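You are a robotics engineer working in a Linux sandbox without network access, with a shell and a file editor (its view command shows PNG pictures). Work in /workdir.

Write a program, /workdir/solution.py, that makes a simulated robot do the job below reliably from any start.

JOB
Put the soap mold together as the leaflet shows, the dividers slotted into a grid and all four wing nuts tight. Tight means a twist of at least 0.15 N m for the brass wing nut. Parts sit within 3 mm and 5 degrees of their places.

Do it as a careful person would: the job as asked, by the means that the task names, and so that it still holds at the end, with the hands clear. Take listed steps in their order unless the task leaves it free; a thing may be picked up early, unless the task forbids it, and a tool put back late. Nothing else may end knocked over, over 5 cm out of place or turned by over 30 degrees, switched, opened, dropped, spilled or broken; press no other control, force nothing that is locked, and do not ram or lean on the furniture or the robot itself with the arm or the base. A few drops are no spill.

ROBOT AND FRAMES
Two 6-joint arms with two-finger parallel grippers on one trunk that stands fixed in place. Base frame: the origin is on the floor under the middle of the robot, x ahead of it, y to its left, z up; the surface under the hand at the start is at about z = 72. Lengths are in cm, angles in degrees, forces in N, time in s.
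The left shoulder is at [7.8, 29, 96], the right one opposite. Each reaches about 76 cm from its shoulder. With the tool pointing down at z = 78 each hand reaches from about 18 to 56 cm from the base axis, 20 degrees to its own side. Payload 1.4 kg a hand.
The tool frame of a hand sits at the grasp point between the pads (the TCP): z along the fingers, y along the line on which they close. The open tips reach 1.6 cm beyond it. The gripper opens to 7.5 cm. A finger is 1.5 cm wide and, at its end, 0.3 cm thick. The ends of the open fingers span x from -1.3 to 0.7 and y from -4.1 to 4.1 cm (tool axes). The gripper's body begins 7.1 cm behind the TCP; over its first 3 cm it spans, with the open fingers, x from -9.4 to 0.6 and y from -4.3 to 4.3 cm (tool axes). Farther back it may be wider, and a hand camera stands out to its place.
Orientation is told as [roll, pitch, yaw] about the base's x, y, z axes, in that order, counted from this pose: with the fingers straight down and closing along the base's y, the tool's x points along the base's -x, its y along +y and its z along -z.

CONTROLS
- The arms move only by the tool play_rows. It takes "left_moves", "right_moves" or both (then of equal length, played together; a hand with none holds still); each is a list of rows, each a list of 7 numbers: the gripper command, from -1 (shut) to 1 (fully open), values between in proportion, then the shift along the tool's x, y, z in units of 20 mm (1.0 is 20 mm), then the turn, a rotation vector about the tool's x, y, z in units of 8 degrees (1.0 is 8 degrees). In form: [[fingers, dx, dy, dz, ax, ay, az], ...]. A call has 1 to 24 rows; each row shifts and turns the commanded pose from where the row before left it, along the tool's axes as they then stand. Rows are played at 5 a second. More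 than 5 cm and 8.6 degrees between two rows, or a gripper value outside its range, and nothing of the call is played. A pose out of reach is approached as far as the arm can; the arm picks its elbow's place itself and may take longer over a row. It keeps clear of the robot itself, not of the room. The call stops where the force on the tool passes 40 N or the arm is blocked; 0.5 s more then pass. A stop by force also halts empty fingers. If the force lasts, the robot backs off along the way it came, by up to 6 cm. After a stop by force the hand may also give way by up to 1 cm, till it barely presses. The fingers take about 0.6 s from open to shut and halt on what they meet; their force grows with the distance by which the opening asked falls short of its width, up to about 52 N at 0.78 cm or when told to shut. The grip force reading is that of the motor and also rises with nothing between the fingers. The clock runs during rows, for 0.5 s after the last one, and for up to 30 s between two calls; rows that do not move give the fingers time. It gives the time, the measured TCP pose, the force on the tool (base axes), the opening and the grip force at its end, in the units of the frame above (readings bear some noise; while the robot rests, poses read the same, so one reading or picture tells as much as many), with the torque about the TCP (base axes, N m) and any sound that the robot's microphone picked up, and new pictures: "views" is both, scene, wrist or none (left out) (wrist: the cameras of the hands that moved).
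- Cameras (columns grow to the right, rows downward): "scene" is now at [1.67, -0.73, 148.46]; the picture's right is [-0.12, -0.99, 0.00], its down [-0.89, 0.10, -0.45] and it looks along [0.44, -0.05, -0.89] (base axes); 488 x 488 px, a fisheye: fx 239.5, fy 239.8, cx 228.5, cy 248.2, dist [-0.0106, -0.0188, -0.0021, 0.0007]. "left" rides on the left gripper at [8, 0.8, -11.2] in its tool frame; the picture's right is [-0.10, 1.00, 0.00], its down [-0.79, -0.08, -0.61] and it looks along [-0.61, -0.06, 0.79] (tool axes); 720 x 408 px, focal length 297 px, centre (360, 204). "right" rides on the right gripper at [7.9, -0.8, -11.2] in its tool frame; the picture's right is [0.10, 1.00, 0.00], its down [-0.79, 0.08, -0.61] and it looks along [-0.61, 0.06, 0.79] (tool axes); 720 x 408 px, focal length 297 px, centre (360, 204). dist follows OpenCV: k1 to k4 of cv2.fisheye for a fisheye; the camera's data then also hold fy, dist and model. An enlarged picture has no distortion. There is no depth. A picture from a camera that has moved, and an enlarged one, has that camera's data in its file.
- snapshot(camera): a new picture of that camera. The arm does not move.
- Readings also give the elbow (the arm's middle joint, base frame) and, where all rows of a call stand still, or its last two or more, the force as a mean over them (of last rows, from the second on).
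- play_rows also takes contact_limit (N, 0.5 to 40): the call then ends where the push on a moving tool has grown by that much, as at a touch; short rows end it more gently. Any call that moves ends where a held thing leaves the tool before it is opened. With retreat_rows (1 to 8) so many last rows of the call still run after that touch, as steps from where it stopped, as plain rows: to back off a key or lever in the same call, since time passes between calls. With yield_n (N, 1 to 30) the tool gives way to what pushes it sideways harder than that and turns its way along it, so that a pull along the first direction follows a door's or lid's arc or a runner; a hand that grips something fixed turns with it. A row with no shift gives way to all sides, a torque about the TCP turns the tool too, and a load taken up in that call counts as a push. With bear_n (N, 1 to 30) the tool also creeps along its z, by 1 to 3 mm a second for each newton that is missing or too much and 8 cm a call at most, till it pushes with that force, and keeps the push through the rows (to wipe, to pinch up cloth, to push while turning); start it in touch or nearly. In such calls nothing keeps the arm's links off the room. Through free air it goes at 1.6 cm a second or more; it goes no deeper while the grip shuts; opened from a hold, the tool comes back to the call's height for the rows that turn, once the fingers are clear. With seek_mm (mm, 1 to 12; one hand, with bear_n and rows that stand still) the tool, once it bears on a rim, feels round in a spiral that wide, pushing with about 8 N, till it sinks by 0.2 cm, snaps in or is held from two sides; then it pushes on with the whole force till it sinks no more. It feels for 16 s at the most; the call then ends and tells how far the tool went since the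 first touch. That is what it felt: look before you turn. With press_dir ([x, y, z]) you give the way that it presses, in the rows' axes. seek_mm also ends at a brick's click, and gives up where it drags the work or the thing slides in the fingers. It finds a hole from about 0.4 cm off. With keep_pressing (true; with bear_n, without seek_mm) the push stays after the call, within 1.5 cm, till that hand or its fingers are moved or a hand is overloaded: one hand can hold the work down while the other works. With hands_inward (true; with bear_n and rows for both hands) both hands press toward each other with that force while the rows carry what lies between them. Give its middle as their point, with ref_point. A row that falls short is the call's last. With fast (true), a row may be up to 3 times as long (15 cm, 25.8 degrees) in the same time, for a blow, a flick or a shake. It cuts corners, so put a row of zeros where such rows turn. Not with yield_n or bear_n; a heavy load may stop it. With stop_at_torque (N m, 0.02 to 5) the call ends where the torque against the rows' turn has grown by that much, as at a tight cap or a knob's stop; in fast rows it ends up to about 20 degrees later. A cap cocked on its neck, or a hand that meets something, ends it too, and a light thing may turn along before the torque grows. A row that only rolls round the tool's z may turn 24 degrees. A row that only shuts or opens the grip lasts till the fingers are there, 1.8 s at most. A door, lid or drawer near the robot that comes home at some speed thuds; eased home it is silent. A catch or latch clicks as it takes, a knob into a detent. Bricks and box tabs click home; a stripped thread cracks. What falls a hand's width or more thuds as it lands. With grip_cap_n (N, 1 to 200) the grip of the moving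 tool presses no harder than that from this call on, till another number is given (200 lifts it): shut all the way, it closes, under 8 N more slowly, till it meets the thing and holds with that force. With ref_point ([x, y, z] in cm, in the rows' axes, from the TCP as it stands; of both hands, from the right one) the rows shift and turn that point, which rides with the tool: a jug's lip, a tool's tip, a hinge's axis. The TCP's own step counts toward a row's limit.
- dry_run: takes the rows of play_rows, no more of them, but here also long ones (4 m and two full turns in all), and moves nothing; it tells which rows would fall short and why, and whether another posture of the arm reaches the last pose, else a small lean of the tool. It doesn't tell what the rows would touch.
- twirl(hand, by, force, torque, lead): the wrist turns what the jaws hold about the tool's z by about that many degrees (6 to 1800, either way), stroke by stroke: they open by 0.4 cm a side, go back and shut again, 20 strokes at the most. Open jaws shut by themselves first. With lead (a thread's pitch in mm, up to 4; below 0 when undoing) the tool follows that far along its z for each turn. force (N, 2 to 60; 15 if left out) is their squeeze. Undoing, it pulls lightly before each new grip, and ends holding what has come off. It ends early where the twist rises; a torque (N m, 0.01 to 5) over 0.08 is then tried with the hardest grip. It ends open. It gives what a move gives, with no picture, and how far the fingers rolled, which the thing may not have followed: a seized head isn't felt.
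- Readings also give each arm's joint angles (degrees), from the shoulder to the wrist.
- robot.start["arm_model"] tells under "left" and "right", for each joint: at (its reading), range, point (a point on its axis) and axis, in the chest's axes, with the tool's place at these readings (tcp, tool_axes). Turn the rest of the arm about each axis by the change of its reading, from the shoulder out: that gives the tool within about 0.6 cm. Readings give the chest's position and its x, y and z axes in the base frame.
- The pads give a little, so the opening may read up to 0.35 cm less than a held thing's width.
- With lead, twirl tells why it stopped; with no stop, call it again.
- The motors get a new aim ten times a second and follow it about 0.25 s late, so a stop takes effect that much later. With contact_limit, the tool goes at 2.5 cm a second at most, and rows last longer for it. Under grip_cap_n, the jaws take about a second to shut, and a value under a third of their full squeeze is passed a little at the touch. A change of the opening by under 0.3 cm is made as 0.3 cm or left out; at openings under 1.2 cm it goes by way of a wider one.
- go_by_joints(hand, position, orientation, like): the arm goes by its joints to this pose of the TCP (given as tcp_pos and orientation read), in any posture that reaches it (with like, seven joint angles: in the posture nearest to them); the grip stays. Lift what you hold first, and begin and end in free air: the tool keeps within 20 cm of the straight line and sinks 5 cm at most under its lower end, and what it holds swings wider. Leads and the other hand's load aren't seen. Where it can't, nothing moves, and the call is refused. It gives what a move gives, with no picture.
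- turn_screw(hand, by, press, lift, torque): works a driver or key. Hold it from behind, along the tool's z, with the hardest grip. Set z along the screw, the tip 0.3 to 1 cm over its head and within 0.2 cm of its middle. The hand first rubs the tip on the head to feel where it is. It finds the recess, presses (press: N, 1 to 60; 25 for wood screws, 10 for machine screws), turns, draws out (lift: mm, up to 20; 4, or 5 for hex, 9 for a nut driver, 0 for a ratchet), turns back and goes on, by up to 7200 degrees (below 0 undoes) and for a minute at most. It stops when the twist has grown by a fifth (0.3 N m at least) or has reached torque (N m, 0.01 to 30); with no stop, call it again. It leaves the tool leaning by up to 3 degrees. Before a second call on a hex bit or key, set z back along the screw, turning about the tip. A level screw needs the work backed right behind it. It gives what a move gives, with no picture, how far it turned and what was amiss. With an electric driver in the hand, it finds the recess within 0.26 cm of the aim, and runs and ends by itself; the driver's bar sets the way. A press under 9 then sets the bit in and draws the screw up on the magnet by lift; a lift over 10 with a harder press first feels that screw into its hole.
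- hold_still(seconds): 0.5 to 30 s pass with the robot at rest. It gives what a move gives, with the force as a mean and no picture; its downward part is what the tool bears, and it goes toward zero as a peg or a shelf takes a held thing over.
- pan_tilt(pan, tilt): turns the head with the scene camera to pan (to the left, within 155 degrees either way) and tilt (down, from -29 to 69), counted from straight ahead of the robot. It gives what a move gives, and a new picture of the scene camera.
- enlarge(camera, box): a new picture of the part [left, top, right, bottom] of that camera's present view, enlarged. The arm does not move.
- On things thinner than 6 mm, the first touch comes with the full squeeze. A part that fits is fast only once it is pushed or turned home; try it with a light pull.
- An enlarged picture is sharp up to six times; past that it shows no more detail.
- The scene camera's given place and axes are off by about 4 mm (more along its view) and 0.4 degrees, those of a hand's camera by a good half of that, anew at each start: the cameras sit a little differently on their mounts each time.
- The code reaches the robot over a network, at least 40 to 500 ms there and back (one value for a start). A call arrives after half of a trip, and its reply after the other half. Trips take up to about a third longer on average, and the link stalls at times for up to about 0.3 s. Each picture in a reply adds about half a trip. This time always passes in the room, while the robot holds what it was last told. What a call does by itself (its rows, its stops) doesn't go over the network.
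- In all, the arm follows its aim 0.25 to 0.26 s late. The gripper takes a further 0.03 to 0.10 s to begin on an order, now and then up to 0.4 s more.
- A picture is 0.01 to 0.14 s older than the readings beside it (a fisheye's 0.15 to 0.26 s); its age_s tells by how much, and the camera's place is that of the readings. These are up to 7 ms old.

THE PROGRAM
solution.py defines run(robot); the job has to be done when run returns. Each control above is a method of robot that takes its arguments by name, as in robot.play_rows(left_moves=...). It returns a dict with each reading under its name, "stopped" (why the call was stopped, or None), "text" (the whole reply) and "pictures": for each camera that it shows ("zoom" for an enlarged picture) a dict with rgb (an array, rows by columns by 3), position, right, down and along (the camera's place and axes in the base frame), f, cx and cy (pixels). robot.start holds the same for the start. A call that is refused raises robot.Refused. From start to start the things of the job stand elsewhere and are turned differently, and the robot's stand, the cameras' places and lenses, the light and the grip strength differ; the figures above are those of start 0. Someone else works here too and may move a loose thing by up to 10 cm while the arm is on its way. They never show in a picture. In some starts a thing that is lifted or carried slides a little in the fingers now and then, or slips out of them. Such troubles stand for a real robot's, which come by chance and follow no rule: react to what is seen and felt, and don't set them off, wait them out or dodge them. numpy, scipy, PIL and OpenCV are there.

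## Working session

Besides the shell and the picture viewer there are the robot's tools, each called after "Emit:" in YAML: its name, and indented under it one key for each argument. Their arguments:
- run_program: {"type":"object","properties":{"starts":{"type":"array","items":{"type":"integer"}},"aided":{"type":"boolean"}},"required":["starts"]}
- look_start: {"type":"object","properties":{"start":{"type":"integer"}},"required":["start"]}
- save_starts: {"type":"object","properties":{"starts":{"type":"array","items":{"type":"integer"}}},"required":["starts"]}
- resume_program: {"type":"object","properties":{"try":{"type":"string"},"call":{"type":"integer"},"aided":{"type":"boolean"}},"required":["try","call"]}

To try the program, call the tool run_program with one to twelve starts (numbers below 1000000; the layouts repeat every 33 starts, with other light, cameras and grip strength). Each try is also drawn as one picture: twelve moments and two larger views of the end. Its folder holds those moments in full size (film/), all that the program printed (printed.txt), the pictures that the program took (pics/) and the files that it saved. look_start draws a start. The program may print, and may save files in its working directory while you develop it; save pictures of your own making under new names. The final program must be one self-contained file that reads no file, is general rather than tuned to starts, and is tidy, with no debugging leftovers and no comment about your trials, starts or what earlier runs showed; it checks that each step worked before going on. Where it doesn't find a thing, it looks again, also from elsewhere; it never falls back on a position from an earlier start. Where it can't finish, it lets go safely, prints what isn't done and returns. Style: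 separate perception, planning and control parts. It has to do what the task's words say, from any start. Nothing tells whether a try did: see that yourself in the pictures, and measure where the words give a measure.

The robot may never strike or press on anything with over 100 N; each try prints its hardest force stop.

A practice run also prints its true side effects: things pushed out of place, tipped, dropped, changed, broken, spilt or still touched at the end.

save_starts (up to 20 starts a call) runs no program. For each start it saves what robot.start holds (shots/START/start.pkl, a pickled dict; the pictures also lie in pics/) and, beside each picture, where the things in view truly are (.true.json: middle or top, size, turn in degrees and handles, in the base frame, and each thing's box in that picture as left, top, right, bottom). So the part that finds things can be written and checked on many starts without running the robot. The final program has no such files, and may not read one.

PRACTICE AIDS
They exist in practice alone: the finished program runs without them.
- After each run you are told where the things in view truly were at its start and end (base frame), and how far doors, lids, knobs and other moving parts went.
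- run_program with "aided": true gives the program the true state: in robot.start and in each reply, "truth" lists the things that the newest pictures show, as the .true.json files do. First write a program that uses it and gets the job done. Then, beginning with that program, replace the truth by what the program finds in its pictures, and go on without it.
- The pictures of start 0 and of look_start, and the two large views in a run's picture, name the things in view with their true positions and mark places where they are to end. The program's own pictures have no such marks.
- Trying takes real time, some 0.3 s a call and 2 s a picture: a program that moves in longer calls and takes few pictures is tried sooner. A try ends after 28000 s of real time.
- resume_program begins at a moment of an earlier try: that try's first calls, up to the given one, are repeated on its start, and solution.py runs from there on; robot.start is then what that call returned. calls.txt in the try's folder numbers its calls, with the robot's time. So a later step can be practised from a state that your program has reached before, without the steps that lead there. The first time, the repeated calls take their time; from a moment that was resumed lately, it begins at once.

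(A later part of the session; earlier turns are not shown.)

```bash
cd /workdir; cat dev/src/c_vision.py dev/src/c_vision2.py
```

```text
# ======================================================================================
# Perception: fitting the models' edges to pictures
# ======================================================================================

# A material's look on an upward face: log brightness, log(red / green), log(blue / green).
# The last number is the share of its colour that it keeps in deep shade.
LOOKS = np.array([
    [3.95, -0.28, 0.20, 0.0],   # TABLE
    [4.85, 0.30, -0.48, 0.6],   # PINE
    [4.35, 0.40, -0.50, 0.5],   # OAK
    [3.95, 0.28, -0.38, 0.2],   # RACK
    [3.70, 0.25, -0.12, 0.2],   # DARK
    [5.05, 0.05, -0.05, 0.0],   # SHEET
    [5.15, 0.08, -0.10, 0.0],   # WHITE
    [4.55, -0.36, -0.24, 0.4],  # GREEN
    [4.20, 0.38, -0.58, 0.3],   # BRASS
    [4.20, 0.10, -0.08, 0.0],   # STEEL
    [3.30, 0.30, -0.30, 0.0],   # HOLE
    [3.60, 0.00, 0.05, 0.0],    # FINGER
    [4.00, 0.00, 0.05, 0.0],    # ROBOT
    [4.30, 0.00, 0.00, 0.0],    # UNKNOWN
])
SIDE_SHADE = 0.35            # how much darker an upright face is
BRIGHTNESS_WEIGHT = 0.5


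def colour_miss(looks, expected):
    """How far measured colours are from all that a material can show in light and shade."""
    colour, seen = expected[..., 1:3], looks[..., 1:]
    share = (seen * colour).sum(-1) / ((colour ** 2).sum(-1) + 1e-6)
    return np.linalg.norm(seen - colour * np.clip(share, expected[..., 3], 1.6)[..., None], axis=-1)


def told_pose(picture):
    axes = np.column_stack([picture["right"], picture["down"], picture["along"]])
    return frame(picture["position"], Rotation.from_matrix(axes).as_matrix())


class View:
    """One picture with its camera. The pose's columns are the picture's right, down and along."""

    def __init__(self, picture, pose=None, blockers=()):
        self.picture, self.rgb = picture, picture["rgb"].astype(np.float32)
        self.told = told_pose(picture)
        self.pose = self.told.copy() if pose is None else pose
        self.f, self.centre = picture["f"], np.array([picture["cx"], picture["cy"]]) - 0.5
        self.size = np.array(self.rgb.shape[1::-1])
        self._blockers = [(b.shape, inverse(self.pose) @ b.pose) for b in blockers]
        logs = np.log(cv2.GaussianBlur(self.rgb, (0, 0), 0.7) + 12)
        self.looks = np.dstack([logs.mean(2), logs[..., 0] - logs[..., 1], logs[..., 2] - logs[..., 1]])

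    @property
    def eye(self):
        return self.pose[:3, 3]

    @property
    def blockers(self):
        """The robot's own parts, which keep their place in the picture."""
        return [Body("robot", self.pose @ pose, shape) for shape, pose in self._blockers]

    def project(self, points):
        """Pixels and depths of points."""
        local = (points - self.eye) @ self.pose[:3, :3]
        depth = local[..., 2]
        return self.centre + self.f * local[..., :2] / np.maximum(depth, 1e-3)[..., None], depth

    def rays(self, pixels):
        """Directions through pixels, scaled to a depth of one."""
        plane = (np.asarray(pixels, float) - self.centre) / self.f
        return np.concatenate([plane, np.ones_like(plane[..., :1])], -1) @ self.pose[:3, :3].T

    def on_level(self, pixels, z):
        rays = self.rays(pixels)
        return self.eye + rays * ((z - self.eye[2]) / rays[..., 2])[..., None]

    def inside(self, pixels, margin=0):
        return ((pixels >= margin) & (pixels <= self.size - 1 - margin)).all(-1)

    def sample(self, image, pixels):
        grid = pixels.reshape(len(pixels), -1, 2).astype(np.float32)
        values = cv2.remap(image, grid, None, cv2.INTER_LINEAR, borderMode=cv2.BORDER_REPLICATE)
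        return values.reshape(pixels.shape[:-1] + image.shape[2:])

    def covers(self, corners, pixels):
        """Which pixels lie within the picture of these corners' bounds."""
        spots, depth = self.project(corners)
        if depth.min() < 0.5:
            return np.full(len(pixels), depth.max() > 0.5)
        return ((pixels >= spots.min(0)) & (pixels <= spots.max(0))).all(1)

    def cast(self, pixels, bodies):
        """What each pixel should show: depth, number of the body (-1 for none), material, normal."""
        rays = self.rays(pixels)
        downward = rays[:, 2] < -0.05
        depth = np.where(downward, (TABLE_Z - self.eye[2]) / np.minimum(rays[:, 2], -0.05), 1e4)
        spot = self.eye + rays * depth[:, None]
        on_table = downward & (spot[:, 0] > 12) & (spot[:, 0] < 90) & (np.abs(spot[:, 1]) < 70)
        material = np.where(on_table, TABLE, UNKNOWN)
        owner, normal = np.full(len(pixels), -1), np.tile(Z, (len(pixels), 1))
        for number, body in enumerate(bodies):
            near = np.nonzero(self.covers(apply(body.pose, body.shape.corners), pixels))[0]
            if not len(near):
                continue
            eye, local = apply(inverse(body.pose), self.eye), rays[near] @ body.pose[:3, :3]
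            for solid in body.shape.solids:
                some = np.nonzero(self.covers(apply(body.pose, solid.corners), pixels[near]))[0]
                if not len(some):
                    continue
                rate = local[some] @ solid.planes[:, :3].T
                rate[np.abs(rate) < 1e-9] = 1e-9
                cross = -(solid.planes[:, :3] @ eye + solid.planes[:, 3]) / rate
                entries = np.where(rate < 0, cross, -np.inf)
                entry, leave = entries.max(1), np.where(rate > 0, cross, np.inf).min(1)
                hit = (entry < leave) & (entry > 0) & (entry < depth[near[some]] - 1e-6)
                index = near[some[hit]]
                depth[index], owner[index], material[index] = entry[hit], number, solid.material
                normal[index] = solid.planes[entries[hit].argmax(1), :3] @ body.pose[:3, :3].T
        return depth, owner, material, normal


class Freedom:
    """A way in which bodies or views may be off together: spread holds one-sigma twists as columns."""

    def __init__(self, movers, pivot, spread):
        self.movers, self.pivot, self.spread = list(movers), np.array(pivot, float), spread
        self.state = np.zeros(spread.shape[1])

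    def step(self, change):
        twist = self.spread @ change
        for mover in self.movers:
            mover.pose = twisted(mover.pose, twist, self.pivot)
        self.pivot = self.pivot + twist[:3]
        self.state = self.state + change


def spread_of(shift, degrees, axes=np.eye(3)):
    """One-sigma twists: shifts along the axes and turns about them; zeros are left out."""
    spread = np.zeros((6, 6))
    spread[:3, :3] = axes * np.broadcast_to(shift, 3)
    spread[3:, 3:] = axes * np.broadcast_to(degrees, 3) * DEG
    return spread[:, np.abs(spread).sum(0) > 0]


def sliding(bodies, shift, degrees):
    """The freedom of things that stand on the table."""
    return Freedom(bodies, np.mean([b.position for b in bodies], 0),
                   spread_of((shift, shift, 0), (0, 0, degrees)))


class Edges:
    """The model edges that one view should show, and how well each offset across them fits."""

    def __init__(self, view, targets, scenery, gap):
        self.view = view
        bodies = list(targets) + [b for b in scenery if b not in targets] + view.blockers
        found = [self._facing(body, gap) for body in targets]
        self.owner = np.concatenate([np.full(len(f[0]), i) for i, f in enumerate(found)])
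        self.points, self.pixels, self.across, self.depth = (np.concatenate(c) for c in zip(*found))
        count = len(self.owner)
        probes = np.concatenate([self.pixels + side * self.across for side in (-1.2, 1.2, -0.05, 0.05)])
        depth, owner, material, normal = (a.reshape(4, count, *a.shape[1:]) for a in view.cast(probes, bodies))
        hidden = depth[2:].min(0) < self.depth - 0.12
        same = (material[0] == material[1]) & ((normal[0] * normal[1]).sum(1) > 0.9) \
            & (np.abs(depth[0] - depth[1]) < 0.3 + 6 * self.depth / view.f)
        keep = ~hidden & ~same & (owner[:2] == self.owner).any(0) & (material[:2] != ROBOT).all(0)
        self.materials = material[:2]
        self.expected = LOOKS[material[:2]]
        self.expected[..., 0] -= SIDE_SHADE * (1 - np.clip(normal[:2, :, 2], 0, 1))
        self.materials, self.expected = self.materials[:, keep], self.expected[:, keep]
        for name in ("owner", "points", "pixels", "across", "depth"):
            setattr(self, name, getattr(self, name)[keep])

    def _facing(self, body, gap):
        """Points on a body's outline and on its creases that face the camera, about gap pixels apart."""
        shape, view = body.shape, self.view
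        sight = apply(inverse(body.pose), view.eye) - shape.points
        front1, front2 = (sight * shape.normals1).sum(1) > 0, (sight * shape.normals2).sum(1) > 0
        keep = np.nonzero((front1 != front2) | (front1 & shape.crease))[0]
        points = apply(body.pose, shape.points[keep])
        pixels, depth = view.project(points)
        along = (view.project(points + 0.01 * shape.tangents[keep] @ body.pose[:3, :3].T)[0] - pixels) / 0.01
        apart = np.linalg.norm(along, axis=1) * shape.spacing[keep]
        good = (depth > 2) & view.inside(pixels, 4) & (shape.rank[keep] < apart / gap) & (apart > 0.3)
        return points[good], pixels[good], unit(along[good])[:, ::-1] * (1, -1), depth[good]

    def rates(self, targets, freedom):
        """Pixels by which each point moves across its edge for one sigma of a freedom."""
        view = self.view
        sign = np.array([body in freedom.movers for body in targets], float)[self.owner] \
            - (view in freedom.movers)
        back = -(self.across * (self.pixels - view.centre)).sum(1) / view.f
        pull = np.column_stack([self.across, back]) @ view.pose[:3, :3].T * (view.f / self.depth)[:, None]
        return np.hstack([pull, np.cross(self.points - freedom.pivot, pull)]) @ freedom.spread * sign[:, None]

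    def _profile(self, image, offsets):
        line = self.pixels[:, None] + self.across[:, None] * offsets[..., None]
        along = self.across[:, None, ::-1] * (1.2, -1.2)
        return sum(self.view.sample(image, line + k * along) for k in (-1, 0, 1)) / 3

    def scores(self, reach):
        """For whole-pixel offsets within reach: how much the picture there looks like this edge."""
        looks = self._profile(self.view.looks, np.arange(-reach - 2.0, reach + 3)[None])
        sides = np.stack([looks[:, :-4], looks[:, 4:]])
        weights = np.array([BRIGHTNESS_WEIGHT, 1, 1])
        step = (looks[:, 3:-1] + looks[:, 4:] - looks[:, :-4] - looks[:, 1:-3]) * weights / 2
        wanted = ((self.expected[1] - self.expected[0])[:, :3] * weights)[:, None]
        size = np.linalg.norm(wanted, axis=2)
        known = self.materials != UNKNOWN
        signed = known.all(0)[:, None] & (self.materials[0] != self.materials[1])[:, None]
        self.contrast = np.maximum(np.where(signed, (step * wanted).sum(2) / np.maximum(size, 0.1),
                                            0.7 * np.linalg.norm(step, axis=2)), 0)
        strength = self.contrast ** 2 / (self.contrast ** 2 + (0.2 * np.clip(size, 0.25, 0.8)) ** 2)
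        slack = 0.15 + 0.1 * size + 0.15 * np.isin(self.materials, (STEEL, WHITE, HOLE))[..., None]
        miss = (colour_miss(sides, self.expected[:, :, None]) / slack) ** 2
        return strength * np.exp(-0.5 * (miss * known[..., None]).sum(0))

    def sharpen(self, offsets):
        """Moves whole-pixel offsets onto the steepest change of colour."""
        steps = np.arange(-3, 3.01, 0.5)
        colours = self._profile(self.view.rgb, offsets[:, None] + steps)
        way = unit(colours[:, 9:11].mean(1) - colours[:, 2:4].mean(1))
        slope = np.maximum(np.einsum("nsc,nc->ns", colours[:, 2:] - colours[:, :-2], way), 0)
        slope = np.maximum(slope - 0.3 * slope[:, 3:8].max(1, keepdims=True), 0) + 1e-6
        centre = np.zeros(len(offsets))
        for _ in range(3):
            weight = slope * np.exp(-0.5 * ((steps[1:-1] - centre[:, None]) / 1.3) ** 2)
            centre = (weight * steps[1:-1]).sum(1) / weight.sum(1)
        return offsets + centre


class Match:
    """The outcome of a fit: how well each body's edges are borne out, and what doubt is left."""

    def __init__(self, targets, owner, agreement, freedoms, covariance):
        self.targets, self.owner, self.agreement = targets, owner, agreement
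        self.freedoms, self.covariance = freedoms, covariance

    def _of(self, bodies):
        return self.agreement[np.isin(self.owner, [self.targets.index(b) for b in bodies or self.targets])]

    def quality(self, *bodies):
        values = self._of(bodies)
        return float(values.sum() / (len(values) + 3))

    def support(self, *bodies):
        return float(self._of(bodies).sum())

    def doubt(self, mover, point, against=None):
        """The standard deviation of a mover's point along x, y and z, against another mover's."""
        rates = np.hstack([
            (f.spread[:3] + np.cross(f.spread[3:].T, point - f.pivot).T)
            * ((mover in f.movers) - (against in f.movers)) for f in self.freedoms])
        return np.sqrt(np.diag(rates @ self.covariance @ rates.T))


def search_freedoms(scores, rates, state, reach, random):
    """The step that puts most edge points on likely edges, by a narrowing random search."""
    if len(scores) > 500:
        some = random.choice(len(scores), 500, replace=False)
        scores, rates = scores[some], rates[some]
    rows = np.arange(len(scores)) * scores.shape[1]
    mean, root = -state, np.eye(len(state))
    for _ in range(9):
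        blur = max(0.3 * np.median(np.linalg.norm(rates @ root, axis=1)), 0.8)
        field = ndimage.gaussian_filter1d(ndimage.maximum_filter1d(scores, 2 * int(blur / 2) + 1, axis=1),
                                          blur * 0.7, axis=1, mode="constant")
        field[:, [0, -1]] = field.mean(1, keepdims=True)
        steps = mean + random.standard_normal((700, len(state))) @ root.T
        offsets = np.clip(np.rint(steps @ rates.T + reach), 0, 2 * reach).astype(np.intp)
        worth = field.ravel()[offsets + rows].mean(1) - 0.002 * ((steps + state) ** 2).sum(1)
        best = steps[np.argsort(-worth)[:35]]
        mean = best[:12].mean(0)
        root = np.linalg.cholesky(0.75 * (best - mean).T @ (best - mean) / 35 + 0.25 * root @ root.T
                                  + 1e-9 * np.eye(len(state)))
    return mean


def fit(views, targets, freedoms, scenery=(), searches=1, gap=6.0):
    """Moves bodies and views within their freedoms till the targets' edges lie on the pictures' edges."""
    random = np.random.default_rng(1)
    splits = np.cumsum([len(f.state) for f in freedoms])[:-1]
    match = Match(targets, np.zeros(0, int), np.zeros(0), freedoms, np.eye(sum(len(f.state) for f in freedoms)))
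    for stage in range(searches + 2):
        seen = [e for e in (Edges(view, targets, scenery, gap) for view in views) if len(e.owner)]
        if not seen:
            break
        state = np.concatenate([f.state for f in freedoms])
        rates = np.vstack([np.hstack([e.rates(targets, f) for f in freedoms]) for e in seen])
        reach = 5
        if stage < searches:
            reach = int(np.clip(2.5 * np.percentile(np.linalg.norm(rates, axis=1), 80) + 3, 6, 70))
        scores = np.vstack([e.scores(reach) for e in seen])
        step = search_freedoms(scores, rates, state, reach, random) if stage < searches else 0 * state
        contrast = np.vstack([e.contrast for e in seen])
        peaks = scores * (contrast >= ndimage.maximum_filter1d(contrast, 3, axis=1))
        bounds = np.cumsum([len(e.owner) for e in seen])[:-1]
        for width in (2.5, 1.5, 1.0) if stage <= searches else (1.2, 0.8):
            apart = np.arange(-reach, reach + 1) - (rates @ step)[:, None]
            pick = (peaks / (1 + (apart / width) ** 2)).argmax(1)
            worth = peaks[np.arange(len(pick)), pick]
            offsets = np.concatenate([e.sharpen(o) for e, o in zip(seen, np.split(pick - reach, bounds))])
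            for _ in range(4):
                agreement = worth / (1 + ((offsets - rates @ step) / width) ** 2) ** 2
                information = rates.T @ (rates * agreement[:, None]) + np.eye(len(state))
                step = np.linalg.solve(information, rates.T @ (agreement * offsets) - state)
        for freedom, change in zip(freedoms, np.split(step, splits)):
            freedom.step(change)
        agreement = worth / (1 + ((offsets - rates @ step) / 1.3) ** 4)
        match = Match(targets, np.concatenate([e.owner for e in seen]), agreement, freedoms,
                      np.linalg.inv(information))
    return match


# ======================================================================================
# Perception: finding things on the table
# ======================================================================================

def ramp(values, start, end):
    return np.clip((values - start) / (end - start), 0, 1)


def likeness(looks, material):
    """From 0 to 1, how much pixels look like a material."""
    light, red, blue = np.moveaxis(looks, -1, 0)
    warm, leafy = red - blue, -(red + blue) / 2
    if material == TABLE:
        return ramp(warm, -0.05, -0.2) * ramp(leafy, 0.2, 0.12)
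    if material == GREEN:
        return ramp(leafy, 0.1, 0.2) * ramp(red, -0.02, -0.15)
    if material == DARK:
        return ramp(red, 0.0, 0.15) * ramp(light, 4.3, 4.0) * ramp(blue, -0.45, -0.3)
    if material in (WHITE, SHEET):
        return ramp(np.abs(warm - 0.1), 0.45, 0.3) * ramp(light, 4.1, 4.6) * ramp(leafy, 0.2, 0.1)
    if material == PINE:
        return ramp(warm, 0.3, 0.5) * ramp(light, 3.6, 4.2)
    return ramp(warm, 0.2, 0.5)


def rest_pose(kind, rotation):
    """The pose of a thing turned so, on the table over the origin."""
    corners = np.vstack([solid.corners for solid in SHAPES[kind].solids]) @ rotation.T
    return frame((0, 0, TABLE_Z - corners[:, 2].min()), rotation)


def footprint(body):
    """The convex outline of a body seen from straight above."""
    return cv2.convexHull(apply(body.pose, body.shape.corners)[:, :2].astype(np.float32))[:, 0]


def overlap(a, b):
    """The area that two bodies' footprints share."""
    return cv2.intersectConvexConvex(footprint(a), footprint(b))[0]


class TableMap:
    """Views from one place, laid onto the table's plane."""

    CELL = 0.2
    ORIGIN, SIZE = np.array([8.0, -80.0]), np.array([480, 780])

    def __init__(self, views):
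        self.views, self.eye = views, views[0].eye
        spots = self.ORIGIN + self.CELL * np.moveaxis(np.indices(self.SIZE), 0, -1)
        spots = np.dstack([spots, np.full(self.SIZE, TABLE_Z)])
        self.looks, best = np.zeros((*self.SIZE, 3), np.float32), np.zeros(self.SIZE)
        for view in views:
            pixels, depth = view.project(spots)
            inset = np.minimum(pixels, view.size - 1 - pixels).min(2) * (depth > 1)
            better = inset > best
            self.looks[better], best[better] = view.sample(view.looks, pixels)[better], inset[better]
        self.unknown = best <= 0
        blue = cv2.morphologyEx((likeness(self.looks, TABLE) > 0.7).astype(np.uint8), cv2.MORPH_OPEN,
                                np.ones((9, 9), np.uint8))
        count, labels, stats, _ = cv2.connectedComponentsWithStats(blue)
        large = np.isin(labels, 1 + np.nonzero(stats[1:, 4] > 0.1 * stats[1:, 4].max(initial=0))[0])
        self.table = np.zeros(self.SIZE, np.uint8)
        if large.any():
            cv2.fillConvexPoly(self.table, cv2.convexHull(np.argwhere(large)[:, ::-1]), 1)

    def cells(self, points):
        """Where points appear in the map, as rows and columns."""
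        drop = np.maximum(self.eye[2] - points[..., 2:], 1.0)
        spots = self.eye[:2] + (points[..., :2] - self.eye[:2]) * (self.eye[2] - TABLE_Z) / drop
        return (spots - self.ORIGIN) / self.CELL

    def covered(self, bodies):
        mask = np.zeros(self.SIZE, np.uint8)
        for body in bodies:
            for solid in body.shape.solids:
                cells = np.rint(self.cells(apply(body.pose, solid.corners))).astype(np.int32)
                cv2.fillConvexPoly(mask, cv2.convexHull(cells[:, ::-1].copy()), 1)
        return cv2.dilate(mask, np.ones((3, 3), np.uint8)) > 0

    def _probes(self, pieces, centre):
        """Cells just inside and just outside the outlines of convex pieces, counted from a centre."""
        inside, outside = [], []
        for corners in pieces:
            outline = cv2.convexHull((self.cells(corners) - self.cells(centre)).astype(np.float32))[:, 0]
            for a, b in zip(outline, np.roll(outline, 1, 0)):
                count = int(min(length(b - a) / 6 + 0.7, 14 / len(pieces) + 2))
                spots = a + (b - a) * ((np.arange(count) + 0.5) / max(count, 1))[:, None]
                normal = unit(b - a)[::-1] * (1, -1)
                normal *= np.sign(normal @ (a - outline.mean(0)))
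                inside.append(spots - 1.5 * normal)
                outside.append(spots + 2.5 * normal)
        return (np.rint(np.vstack(spots)).astype(int) for spots in (inside, outside))

    def candidates(self, pieces, material, known, yaws, count, spacing=0.4):
        """The likeliest shifts and turns, as poses, of convex pieces of one material."""
        field = likeness(self.looks, material)
        hidden = self.covered(known) | self.unknown
        middle = np.vstack(pieces).mean(0)
        spots = self.ORIGIN + spacing * np.argwhere(np.ones((self.SIZE * self.CELL / spacing).astype(int)))
        spots = spots[self.table[tuple(((spots - self.ORIGIN) / self.CELL + 0.5).astype(int).T)] > 0]
        cells = np.rint(self.cells(np.column_stack([spots, np.full(len(spots), middle[2])]))).astype(int)
        cells = np.clip(cells, 0, self.SIZE - 1)
        near = cv2.dilate(field * ~hidden, np.ones((4 * len(pieces) ** 2 - 3,) * 2, np.uint8))
        keep = near[tuple(cells.T)] > 0.6
        spots, cells = spots[keep], cells[keep]
        field[hidden] = 0.3
        found = []
        blocks = np.floor(spots / (0.15 * (self.eye[2] - TABLE_Z)))
        for block in np.unique(blocks, axis=0):
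            some = (blocks == block).all(1)
            centre = np.r_[spots[some].mean(0), middle[2]]
            for yaw in yaws:
                pose = flat(*centre, yaw) @ frame(-middle)
                inside, outside = (
                    field[tuple(np.moveaxis(np.clip(cells[some, None] + probes, 0, self.SIZE - 1), 2, 0))].mean(1)
                    for probes in self._probes([apply(pose, piece) for piece in pieces], centre))
                worth = inside - 0.8 * outside
                found += [(worth[i], *spots[some][i], yaw) for i in np.argsort(-worth)[:2]]
        picked = []
        for worth, x, y, yaw in sorted(found, reverse=True):
            if worth > 0.2 and len(picked) < count and all(np.hypot(x - a, y - b) > 2.5 for a, b, _ in picked):
                picked.append((x, y, yaw))
        return [flat(x, y, middle[2], yaw) @ frame(-middle) for x, y, yaw in picked]

    def blobs(self, material, known, least, most):
        """The middles of unexplained patches of a material, with areas between least and most."""
        mask = (likeness(self.looks, material) > 0.5) & ~self.covered(known) & ~self.unknown
        mask = cv2.morphologyEx(mask.astype(np.uint8), cv2.MORPH_CLOSE, np.ones((3, 3), np.uint8))
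        mask = cv2.morphologyEx(mask, cv2.MORPH_OPEN, np.ones((2, 2), np.uint8))
        _, _, stats, middles = cv2.connectedComponentsWithStats(mask)
        return [self.ORIGIN + self.CELL * middle[::-1] for stat, middle in zip(stats[1:], middles[1:])
                if least < stat[4] * self.CELL ** 2 < most and self.table[tuple(middle[::-1].astype(int))]]


def best_fit(views, groups, scenery, shift, degrees, gap=4.0):
    """Fits alternative groups of bodies on the table; gives them with their qualities, best first."""
    rated = [(fit(views, group, [sliding(group, shift, degrees)], scenery, gap=gap).quality(), group)
             for group in groups]
    return sorted(rated, key=lambda pair: -pair[0])


def find_standing(table, kind, material, known, count, rest=np.eye(3)):
    """Up to count things of a kind that rest on the table, turned as given or about the upright."""
    home = rest_pose(kind, rest)
    pieces = [apply(home, SHAPES[kind].corners)]
    poses = table.candidates(pieces, material, known, np.arange(0, 180, 4) * DEG, count + 3)
    groups = [[Body(kind, pose @ home)] for pose in poses]
    found = []
    for quality, (body,) in best_fit(table.views, groups, known, 0.4, 2.5):
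        if quality > LEAST_QUALITY and len(found) < count and all(overlap(body, b) < 1 for b in known + found):
            found.append(body)
    return found


def turned_round(body):
    return Body(body.kind, twisted(body.pose, np.r_[0, 0, 0, Z * np.pi], body.position))


def find_base(table):
    sheet = SHAPES["base"].solids[1].corners + Z * TABLE_Z
    poses = table.candidates([sheet], SHEET, [], np.arange(-90, 90, 4) * DEG, 3, spacing=0.6)
    rated = best_fit(table.views, [[Body("base", pose @ frame(Z * TABLE_Z))] for pose in poses], [], 0.5, 2.5)
    return rated[0][1] if rated and rated[0][0] > LEAST_QUALITY else []


def find_leaflet(table, known):
    foot = np.array([(x, y, TABLE_Z + z) for x, z in ((0, 0), (2.5, 4.7)) for y in both(21.0)])
    poses = table.candidates([foot], SHEET, known, np.arange(-45, 45, 3) * DEG, 4, spacing=0.6)
    rated = best_fit(table.views, [[Body("leaflet", pose @ frame(Z * TABLE_Z))] for pose in poses], known, 1.0, 2)
    return rated[0][1] if rated and rated[0][0] > LEAST_QUALITY else []


def find_rack(table, colour, material, count, known):
    """A full rack, followed by its dividers."""
    homes = [frame((0, (i - (count - 1) / 2) * RACK_PITCH, TABLE_Z + RACK_FLOOR + DIVIDER_HEIGHT / 2))
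             for i in range(count)]
    upper = SHAPES[colour + " divider"].corners.clip((-99, -99, -0.5), 99)
    poses = table.candidates([apply(home, upper) for home in homes], material, known,
                             np.arange(-90, 90, 4) * DEG, 3)
    groups = [[Body(colour + " rack", pose @ frame(Z * TABLE_Z))]
              + [Body(colour + " divider", pose @ home) for home in homes] for pose in poses]
    rated = best_fit(table.views, groups, known, 0.4, 2.5)
    return rated[0][1] if rated and rated[0][0] > LEAST_QUALITY else []


NUT_LYING = turn(X * np.pi / 2)


def lies(body):
    """Whether a body is a nut on its side."""
    return body.kind == "nut" and abs(body.pose[2, 2]) < 0.5


def level_pose(body):
    """A body's pose; for a nut on its side, with its wings rolled level."""
    if not lies(body):
        return body.pose
    return frame(body.position, turn(Z * np.arctan2(body.pose[0, 2], -body.pose[1, 2])) @ NUT_LYING)


def resting_freedoms(group, shift, degrees):
    """How things on the table may be off; a nut on its side may also have rolled."""
    first = group[0]
    rolling = [Freedom(group, first.position, spread_of(0, (0, 0, 12), first.pose[:3, :3]))] if lies(first) else []
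    return [sliding(group, shift, degrees)] + rolling


def identify_nut(views, spot, scenery, shift):
    """The nut that fits best with its middle near a spot, lying or standing, and the fit's quality."""
    rated = []
    for rest, span in ((NUT_LYING, 360), (np.eye(3), 180)):
        for yaw in np.arange(0, span, 36) * DEG:
            pose = rest_pose("nut", turn(Z * yaw) @ rest)
            nut = Body("nut", shifted(pose, np.r_[spot - 0.85 * pose[:2, 2], 0]))
            rated.append((fit(views, [nut], resting_freedoms([nut], shift, 14), scenery, gap=2.0).quality(), nut))
    return max(rated, key=lambda pair: pair[0])


def find_nuts(table, known, count):
    rated = []
    for spot in table.blobs(BRASS, known, 0.8, 9):
        spot = spot + (table.eye[:2] - spot) * 0.75 / (table.eye[2] - TABLE_Z)
        rated.append(identify_nut(table.views, spot, known, 0.25))
    found = []
    for quality, nut in sorted(rated, key=lambda pair: -pair[0]):
        if quality > LEAST_QUALITY and len(found) < count and all(overlap(nut, b) < 2 for b in known + found):
            found.append(nut)
    return found


def face_grooves(views, wall, scenery):
    """Turns a wall round if its grooves show on the other side."""
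    others = [b for b in scenery if b is not wall]
    wall.pose = best_fit(views, [[wall], [turned_round(wall)]], others, 0.05, 0.3, gap=2.0)[0][1][0].pose


LEAST_QUALITY = 0.25
ROUGH_KINDS = ("leaflet", "white rack", "green rack")     # their models are too rough to measure by


def rigid_groups(things):
    """Each rack with the dividers in it, and every other thing alone."""
    racks = [body for body in things if body.kind.endswith("rack")]
    groups = [[rack] + [b for b in things if b.kind.endswith("divider") and overlap(rack, b) > 2]
              for rack in racks]
    return groups + [[body] for body in things if not any(body in group for group in groups)]


def survey(views):
    """All things of the kit that views from one place show on the table."""
    table = TableMap(views)
    things = find_base(table)
    things += find_leaflet(table, things)
    things += find_rack(table, "green", GREEN, 4, things)
    things += find_rack(table, "white", WHITE, 2, things)
    for kind, material in (("long wall", PINE), ("short wall", PINE), ("bar", DARK)):
        things += find_standing(table, kind, material, things, 2)
    things += find_nuts(table, things, 4)
    for wall in things:
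        if wall.kind.endswith("wall"):
            face_grooves(views, wall, things)
    return things
```

```bash
cd /workdir; cat dev/src/d_arm.py dev/src/f_control.py dev/src/g_calib.py
```

```text
# ======================================================================================
# The arm's kinematics
# ======================================================================================

HANDS = {"left": 1, "right": -1}
SHOULDER = np.array([6.0, 30.0, 96.0])
SHOULDER_LINK, UPPER_ARM, FOREARM = X * 2.0, Z * 26.4, np.array([24.5, 0, 6.0])
WRIST_LINK, HAND_LINK = Z * -7.4, np.array([-4.4, 0, -16.63])
LINKS = (SHOULDER_LINK, UPPER_ARM, FOREARM, WRIST_LINK, 0 * Z, HAND_LINK)
JOINT_AXES = (Z, Y, Y, Y, X, Z)
JOINT_LOW = np.array([-140, -88, -88, -178, -88, -118]) * DEG
JOINT_HIGH = np.array([140, 118, 85, -2, 88, 118]) * DEG
STIFFNESS = np.array([8000, 8000, 8000, 2500, 1000, 1000])      # of the joints, in N cm per radian
TRUNK = (17.2, 45.0, 87.0)                                      # the hands must stay beyond one of these
HAND_OUTLINE = np.array([(x, y * side, z) for side in both(1) for x, y, z in [
    (0, 4.1, 1.6), (0.2, 6.0, -3.5), (-9.9, 5.4, -4.7), (-8.8, 4.8, -10.3), (9.1, 1.3, -11.0), (9.6, 1.5, -13.0)]])


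def joints_from_reading(degrees, side):
    """Joint angles as used here: the same senses for both arms, all zero with the tool down."""
    a = np.array(degrees, float)
    return np.array([-side * a[0], a[1], a[3] - 90, a[4] - 90, side * (a[5] - 90), side * a[6]]) * DEG


def joints_as_reading(joints, side):
    q = joints / DEG
    return [-side * q[0], q[1], 0.0, q[2] + 90, q[3] + 90, side * q[4] + 90, side * q[5]]


class Chain:
    """An arm at some joint angles: each joint's place and axis, and the tool's pose."""

    def __init__(self, joints, side):
        place, rotation = SHOULDER * (1, side, 1), np.eye(3)
        self.places, self.axes = np.zeros((6, 3)), np.zeros((6, 3))
        for i, (angle, axis, link) in enumerate(zip(joints, JOINT_AXES, LINKS)):
            self.places[i], self.axes[i] = place, rotation @ axis
            rotation = rotation @ turn(axis * angle)
            place = place + rotation @ link
        self.tool = frame(place, rotation @ TOOL_DOWN)

    def give(self, direction):
        """How far the tool gives way along a direction, in cm for each newton."""
        return float(((direction @ self.rates()[:3]) ** 2 / STIFFNESS).sum())

    def rates(self, point=None):
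        """The twist at a point (the TCP if none is given) for each joint's turn, as columns."""
        point = self.tool[:3, 3] if point is None else point
        return np.hstack([np.cross(self.axes, point - self.places), self.axes]).T


def solve_joints(tools, side):
    """The elbow-up joint angles for one tool pose or many; NaN where the arm is too short."""
    rotation = tools[..., :3, :3] @ TOOL_DOWN
    wrist = tools[..., :3, 3] - rotation @ HAND_LINK - SHOULDER * (1, side, 1)
    heading = np.arctan2(wrist[..., 1], wrist[..., 0])
    c, s = np.cos(heading)[..., None], np.sin(heading)[..., None]
    ahead = c * rotation[..., 0, :] + s * rotation[..., 1, :]
    aside = c * rotation[..., 1, :] - s * rotation[..., 0, :]
    pitch = np.arctan2(ahead[..., 2], rotation[..., 2, 2])
    out = np.hypot(wrist[..., 0], wrist[..., 1]) - WRIST_LINK[2] * np.sin(pitch) - SHOULDER_LINK[0]
    up = wrist[..., 2] - WRIST_LINK[2] * np.cos(pitch)
    upper, fore, span = UPPER_ARM[2], length(FOREARM), np.hypot(out, up)
    with np.errstate(invalid="ignore"):
        shoulder = np.arctan2(out, up) - np.arccos((upper ** 2 + span ** 2 - fore ** 2) / (2 * upper * span))
        elbow = np.arccos((span ** 2 - upper ** 2 - fore ** 2) / (2 * upper * fore)) \
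            - np.arctan2(FOREARM[0], FOREARM[2])
    return np.stack([heading, shoulder, elbow, pitch - shoulder - elbow,
                     -np.arcsin(np.clip(aside[..., 2], -1, 1)), np.arctan2(aside[..., 0], aside[..., 1])], -1)


def read_tools(joints, side):
    """The tool's poses as the robot reads them, for many sets of joint angles."""
    poses = np.tile(frame(SHOULDER * (1, side, 1)), (len(joints), 1, 1))
    for angles, axis, link in zip(joints.T, JOINT_AXES, LINKS):
        poses[:, :3, :3] = poses[:, :3, :3] @ Rotation.from_rotvec(np.outer(angles, axis)).as_matrix()
        poses[:, :3, 3] += poses[:, :3, :3] @ link
    return poses @ frame(rotation=TOOL_DOWN)


def body_margin(joints, side):
    """How far the hand stays from where the robot keeps it off its trunk and off its own shoulder."""
    tools = read_tools(joints, side)
    x, y, z = np.moveaxis(HAND_OUTLINE @ np.swapaxes(tools[:, :3, :3], 1, 2) + tools[:, None, :3, 3], 2, 0)
    trunk = np.max([x - TRUNK[0], np.abs(y) - TRUNK[1], z - TRUNK[2]], 0)
    shoulder = np.hypot(x - SHOULDER[0], y - side * SHOULDER[1]) - 7.5
    return np.minimum(trunk, shoulder).min(1)


def joint_margin(joints):
    """How far the joints are from their nearest limit; negative if out of reach."""
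    margins = np.minimum(joints - JOINT_LOW, JOINT_HIGH - joints)
    margins[..., 2] = np.minimum(margins[..., 2], joints[..., 2] + 62 * DEG)
    return np.nan_to_num(margins, nan=-1.0).min(-1)


def read_joints(reply, hand):
    """The joint angles that agree best with all of a reply's rounded readings."""
    side = HANDS[hand]
    coarse = joints_from_reading(reply[hand + "_joint angles"], side)
    chain = Chain(coarse, side)
    tool = frame(reply[hand + "_tcp_pos"], tool_rotation(reply[hand + "_orientation"]))
    weights = np.r_[[1 / 0.012] * 3, [1 / (0.1 * DEG)] * 3]
    rates = np.vstack([chain.rates() * weights[:, None], np.eye(6) / (0.1 * DEG),
                       chain.rates(chain.places[2])[:3] * (np.arange(6) < 2) / 0.012])
    misses = np.r_[twist_between(chain.tool, tool) * weights, np.zeros(6),
                   (reply[hand + "_elbow"] - chain.places[2]) / 0.012]
    return coarse + np.linalg.lstsq(rates, misses, rcond=None)[0]


class ArmModel:
    """Where the tool truly is at given joint angles.

    The errors are the joints' offsets, a twist of the shoulder and a twist of the hand.
    """

    SPREAD = np.r_[np.array([1, 1.2, 1.5, 3, 3, 4]) * DEG, [1.5] * 3, [0.8 * DEG] * 3, [0.4] * 3, [0.4 * DEG] * 3]
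    NOISE = np.r_[[0.08] * 3, [0.2 * DEG] * 3]

    def __init__(self, side, errors=np.zeros(18)):
        self.side, self.offsets = side, errors[:6]
        self.shoulder = twisted(np.eye(4), errors[6:12], SHOULDER * (1, side, 1))
        self.hand = twisted(np.eye(4), errors[12:], np.zeros(3))

    def tool(self, joints):
        return self.shoulder @ Chain(joints + self.offsets, self.side).tool @ self.hand

    def joints_for(self, tools):
        return solve_joints(inverse(self.shoulder) @ tools @ inverse(self.hand), self.side) - self.offsets

    @classmethod
    def learnt(cls, side, sightings):
        """The model that fits pairs of joint angles and true tool poses."""
        def misses(sigmas):
            model = cls(side, sigmas * cls.SPREAD)
            raw = np.concatenate([twist_between(model.tool(q), tool) / cls.NOISE for q, tool in sightings])
            return np.r_[3 * np.sign(raw) * np.sqrt(2 * np.hypot(1, raw / 3) - 2), sigmas]
        return cls(side, least_squares(misses, np.zeros(18), diff_step=1e-4).x * cls.SPREAD)


# ======================================================================================
# Control: moving the soft arms and looking through their cameras
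# ======================================================================================

LAG = np.array([0.25, 0.55, 0.3, 0.3, 0.3, 0.35]) * DEG     # how far friction holds a joint behind its command
SCATTER = 0.12 * DEG                                        # how unevenly a joint comes to rest
BACKLASH = 0.08 * DEG
ROWS_PER_CALL = 24
JOINT_CHOICES = [np.array(choice) for choice in itertools.product((False, True), repeat=6)]


class Arm:
    """What is known of one arm: its readings, its command and what it holds."""

    def __init__(self, hand, reply):
        self.hand, self.side = hand, HANDS[hand]
        self.model = ArmModel(self.side)
        self.joints = read_joints(reply, hand)
        self.command = self.joints.copy()
        self.drive = np.zeros(6)          # the way in which each joint was last driven, from -1 to 1
        self.slack = np.zeros(6)          # the side of its backlash on which each joint stands
        self.trim = np.eye(4)             # what the last look added to the model's tool pose
        self.picture = reply["pictures"][hand]
        self.mount = inverse(Chain(self.joints, self.side).tool) @ told_pose(self.picture)
        self.width = self.opening = reply[hand + "_grip_width"]
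        self.load = self.hold = None      # the held body, and its pose in the tool's axes

    @property
    def true_joints(self):
        return self.joints - BACKLASH * self.slack

    @property
    def tool(self):
        return self.trim @ self.model.tool(self.true_joints)

    def joints_for(self, tools):
        return self.model.joints_for(inverse(self.trim) @ tools)

    def read(self, reply):
        joints = read_joints(reply, self.hand)
        self.slack = np.clip(self.slack + (joints - self.joints) / (2 * BACKLASH), -1, 1)
        self.joints, self.width = joints, reply[self.hand + "_grip_width"]
        if self.load:
            self.load.pose = self.tool @ self.hold

    def press_depth(self, newtons):
        """How far below what it touches the tool is to be led, to press with about that force."""
        return float(np.clip(newtons * Chain(self.joints, self.side).give(Z), 0.15, 1.2))

    def bodies(self):
        """The arm as it stands, for telling what it hides from the head camera."""
        places = apply(self.model.shoulder, Chain(self.joints + self.model.offsets, self.side).places)
        links = [Body("robot", frame(a, tool_axes(b - a, Y + 0.01 * X)), shape)
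                 for a, b, shape in zip(places[1:], places[2:], ARM_LINKS)]
        return links + gripper_bodies(self.tool, self.width) + [Body("robot", self.tool, CAMERA_STICK)]

    def row_to(self, command):
        step = inverse(Chain(self.command, self.side).tool) @ Chain(command, self.side).tool
        self.command = command
        fingers = np.clip(2 * self.opening / FULL_OPENING - 1, -1, 1)
        return [float(v) for v in (fingers, *step[:3, 3] / 2, *turn_of(step[:3, :3]) / (8 * DEG))]

    def commands_along(self, path):
        """Commands that lead the joints along a path, ahead of them by their friction."""
        commands, before = [], self.joints
        for joints in path:
            self.drive = np.clip(self.drive + (joints - before) / SCATTER, -1, 1)
            commands.append(joints + self.drive * LAG)
            before = joints
        return commands

    def learn_command(self, moved):
        """After a move in free air the readings show where the command stands."""
        miss = self.joints + self.drive * LAG - self.command
        self.command = self.command + miss * moved * np.where(np.abs(miss) > 4 * SCATTER, 0.85, 0.35)

    def best_step(self, goal, point, weights):
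        """The joint turns that bring the tool nearest to a goal; a joint that turns also adds its scatter."""
        tool = self.tool
        miss = twist_between(tool, goal)
        miss[:3] = apply(goal @ inverse(tool), point) - point
        miss = weights @ miss
        rates = weights @ Chain(self.true_joints + self.model.offsets, self.side).rates(
            apply(inverse(self.trim @ self.model.shoulder), point))
        best, least = None, np.inf
        for choice in JOINT_CHOICES:
            step = np.zeros(6)
            step[choice] = np.linalg.lstsq(rates[:, choice], miss, rcond=None)[0]
            cost = ((rates @ step - miss) ** 2).sum() + ((rates[:, choice] * SCATTER) ** 2).sum()
            if cost < least:
                best, least = step, cost
        return best, length(miss)


def spaced(side, waypoints, pace, degrees=7.5):
    """Joint angles through waypoints, a row apart at a pace in cm per row, easing in and out."""
    waypoints = np.array(waypoints)
    if np.isnan(waypoints).any():
        raise Trouble("a path leaves the arm's reach")
    dense = [waypoints[0]]
    for a, b in zip(waypoints, waypoints[1:]):
        dense += list(np.linspace(a, b, int(np.abs(b - a).max() / (4 * DEG)) + 2)[1:])
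    tools = [Chain(joints, side).tool for joints in dense]
    steps = [twist_between(a, b) for a, b in zip(tools, tools[1:])]
    times = np.cumsum([0] + [max(length(s[:3]) / pace, length(s[3:]) / (degrees * DEG), 1e-6) for s in steps])
    count = int(np.ceil(times[-1])) + (times[-1] > 3)
    speeds = np.ones(max(count, 1))
    if times[-1] > 3:
        speeds[[0, -1]] = 0.5
    moments = np.cumsum(speeds) / speeds.sum() * times[-1]
    return list(np.column_stack([np.interp(moments, times, column) for column in np.array(dense).T]))


class Rig:
    """The robot: two arms and the head camera."""

    HEAD_TILT = 58
    OVERVIEW = ([68, 175, 218, 325], [158, 175, 308, 325], [250, 175, 400, 325])

    def __init__(self, robot):
        self.robot, self.reply = robot, robot.start
        self.arms = [Arm(hand, robot.start) for hand in HANDS]
        self.head_error, self.stop = np.eye(4), None
        self.fisheye = robot.start["pictures"]["scene"]

    def _read(self, reply):
        self.reply = reply
        for arm in self.arms:
            arm.read(reply)
        return reply

    def send(self, commands, **options):
        """Plays joint commands for one arm or both; tells whether they ran without a stop."""
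        rows = {arm: [] for arm in commands}
        for i in range(max(len(path) for path in commands.values())):
            goals = {arm: path[min(i, len(path) - 1)] for arm, path in commands.items()}
            steps = [twist_between(Chain(arm.command, arm.side).tool, Chain(goal, arm.side).tool)
                     for arm, goal in goals.items()]
            pieces = int(max(max(length(s[:3]) / 4.6, length(s[3:]) / (8.2 * DEG)) for s in steps)) + 1
            for arm, goal in goals.items():
                rows[arm] += [arm.row_to(joints) for joints in np.linspace(arm.command, goal, pieces + 1)[1:]]
        count = len(next(iter(rows.values())))
        for first in range(0, count, ROWS_PER_CALL):
            moves = {arm.hand + "_moves": rows[arm][first:first + ROWS_PER_CALL] for arm in commands}
            last = first + ROWS_PER_CALL >= count
            given = {key: value for key, value in options.items() if last or key != "views"}
            reply = self._read(self.robot.play_rows(**moves, **given))
            self.stop = reply["stopped"] or ("a pose was out of reach" if "out of reach" in reply["text"] else None)
            if self.stop:
                for arm in commands:
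                    arm.command, arm.drive = arm.joints.copy(), np.zeros(6)
                return False
        return True

    def follow(self, paths, free=True, **options):
        """Leads arms along paths of joint angles; free says that they touch nothing."""
        before = {arm: arm.joints for arm in paths}
        done = self.send({arm: arm.commands_along(path) for arm, path in paths.items()}, **options)
        if done and free:
            for arm in paths:
                arm.learn_command(np.abs(arm.joints - before[arm]) > 3 * SCATTER)
        return done

    def line_path(self, arm, goals, pace):
        """Joint angles along straight lines from where the tool is through some poses."""
        poses = [arm.tool]
        for goal in goals:
            start, twist = poses[-1], twist_between(poses[-1], goal)
            count = int(max(length(twist[:3]) / 1.5, length(twist[3:]) / (6 * DEG))) + 1
            poses += [blend(start, goal, (i + 1) / count) for i in range(count)]
        return spaced(arm.side, [arm.joints, *arm.joints_for(np.array(poses[1:]))], pace)

    def line(self, arm, *goals, pace=1.5, free=True, **options):
        return self.follow({arm: self.line_path(arm, goals, pace)}, free, **options)

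    def settle(self, arm, goal, point, tolerances, tries=5):
        """Nudges single joints till a point of the tool is within tolerances of its place at the goal.

        The tolerances are for shifts along and turns about three axes: along the pads, across them, and up.
        """
        local, across = apply(inverse(arm.tool), point), unit(goal[:3, 1] * (1, 1, 0))
        weights = np.kron(np.eye(2), [np.cross(across, Z), across, Z]) / np.array(tolerances)[:, None]
        for _ in range(tries):
            step, miss = arm.best_step(goal, apply(arm.tool, local), weights)
            if miss < 1.2 or not step.any():
                break
            before, moved = arm.joints, step != 0
            arm.drive = np.where(moved, np.sign(step), 0.5 * arm.drive)
            backlash = moved * BACKLASH * (arm.drive - arm.slack)
            if not self.send({arm: [before + step + backlash + arm.drive * LAG]}):
                break
            arm.learn_command(moved * np.where(np.abs(arm.joints - before) > SCATTER, 1, 0.7))

    def set_opening(self, arms, opening, **options):
        """Opens the fingers to a width, or shuts them."""
        for arm in arms:
            arm.opening = opening
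        self.send({arm: [arm.command] for arm in arms}, **options)

    # ---- cameras ----

    def hand_view(self, arm, picture=None):
        picture = picture or self.robot.snapshot(camera=arm.hand)["pictures"][arm.hand]
        return View(picture, arm.tool @ arm.mount, gripper_bodies(arm.tool, arm.width))

    def close_view(self, arm, point, span):
        """An enlarged picture of a hand's camera that shows a span in cm round a point."""
        whole = View(arm.picture, arm.tool @ arm.mount)
        pixel, depth = whole.project(point)
        half = np.clip(span * whole.f / depth / whole.size[1], 1 / 6, 0.9) * whole.size / 2
        middle = np.clip(pixel, half, whole.size - half)
        box = [int(v) for v in (*(middle - half), *(middle + half))]
        return self.hand_view(arm, self.robot.enlarge(camera=arm.hand, box=box)["pictures"]["zoom"])

    def aim_head(self, pan=0):
        self.fisheye = self._read(self.robot.pan_tilt(pan=pan, tilt=self.HEAD_TILT))["pictures"]["scene"]

    def head_view(self, box):
        picture = self.robot.enlarge(camera="scene", box=[int(v) for v in box])["pictures"]["zoom"]
        return View(picture, self.head_error @ told_pose(picture), [b for arm in self.arms for b in arm.bodies()])

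    def head_view_of(self, point, span):
        """An enlarged picture of the head camera that shows a span in cm round a point."""
        local = apply(inverse(self.head_error @ told_pose(self.fisheye)), point)
        middle = unit(local[:2]) * angle_between(local, Z) * self.fisheye["f"] + (self.fisheye["cx"], self.fisheye["cy"])
        half = max(span / 2 / length(local) * self.fisheye["f"], 41)
        return self.head_view([*(middle - half), *(middle + half)])

    def overview(self):
        return [self.head_view(box) for box in self.OVERVIEW]


# ======================================================================================
# Calibration: what the cameras tell about the arms
# ======================================================================================

# Postures of the left arm, as joint angles in degrees.
PARKED = (71, 9, 7, -16, 0, -11)
TOUR = [(7, 19, 11, -30, 0, 78), (-4, 15, 24, -67, 0, 60), (12, 12, 24, -36, 0, 0), (10, 50, -38, -18, -31, -43),
        (-14, 48, -33, -10, 0, 0), (-14, 22, 2, -24, 0, -90), (-8, 12, 20, -45, 22, -70), (-28, 16, 14, -30, 0, 9)]


def posture(degrees, side):
    return np.multiply(degrees, (side, 1, 1, 1, side, side)) * DEG


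def calibrate_mount(arm, views):
    """Finds the camera's place on the hand from the fingers, which alone stay sharp in the mean picture."""
    sideways = frame((0, 0, 300), turn(Y * np.pi / 2))
    mean = dict(views[0].picture, rgb=np.mean([view.rgb for view in views], 0))
    view = View(mean, sideways @ arm.mount)
    fingers = [Body("finger", sideways @ frame((0, side * arm.width / 2, 0)),
                    finger_shape(side, FINGER, FINGER_SECTIONS[:3])) for side in both(1)]
    match = fit([view], fingers, [Freedom([view], view.eye, spread_of(0.3, 0.2))], searches=2, gap=3.0)
    arm.mount = inverse(sideways) @ view.pose
    return match.quality()


def calibrate(rig, things, head_views):
    """Shows the table to both hand cameras in several postures and fits cameras, things and arm models."""
    sights = {arm: [] for arm in rig.arms}
    for place in TOUR:
        paths = {arm: spaced(arm.side, [arm.joints, posture(place, arm.side)], 3.5)
                 for arm in rig.arms}
        rig.follow({arm: path + path[-1:] for arm, path in paths.items()}, views="wrist")
        for arm in rig.arms:
            sights[arm].append((arm.true_joints, rig.hand_view(arm, rig.reply["pictures"][arm.hand])))
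    targets = [body for body in things if body.kind not in ROUGH_KINDS]
    for arm in rig.arms:
        calibrate_mount(arm, [view for _, view in sights[arm]])
        good = []
        for joints, view in sights[arm]:
            model = ArmModel.learnt(arm.side, [(q, v.pose @ inverse(arm.mount)) for q, v in good]) \
                if good else arm.model
            tool = model.tool(joints)
            view = View(view.picture, tool @ arm.mount, gripper_bodies(tool, arm.width))
            spread = spread_of(0.5, 1.5) if len(good) > 1 else spread_of(0.8, (2.5, 2.5, 4))
            match = fit([view], targets, [Freedom([view], tool[:3, 3], spread)], things, searches=3, gap=8.0)
            if match.quality() > 0.3 and match.support() > 50:
                good.append((joints, view))
        if len(good) < 4:
            raise Trouble(f"the {arm.hand} camera does not make out the kit")
        sights[arm] = good
    hand_views = [view for arm in rig.arms for _, view in sights[arm]]
    for _ in range(2):
        freedoms = [Freedom(head_views, head_views[0].eye, spread_of(0.5, 0.5))] \
            + [Freedom([view], view.eye, spread_of(0.5, 1.0)) for view in hand_views] \
            + [sliding(group, 0.5, 5 if group[0].kind == "nut" else 1) for group in rigid_groups(things)]
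        fit(head_views + hand_views, targets, freedoms, things, searches=0, gap=8.0)
    rig.head_error = head_views[0].pose @ inverse(head_views[0].told)
    for arm in rig.arms:
        arm.model = ArmModel.learnt(arm.side, [(q, view.pose @ inverse(arm.mount)) for q, view in sights[arm]])
    return sights
```

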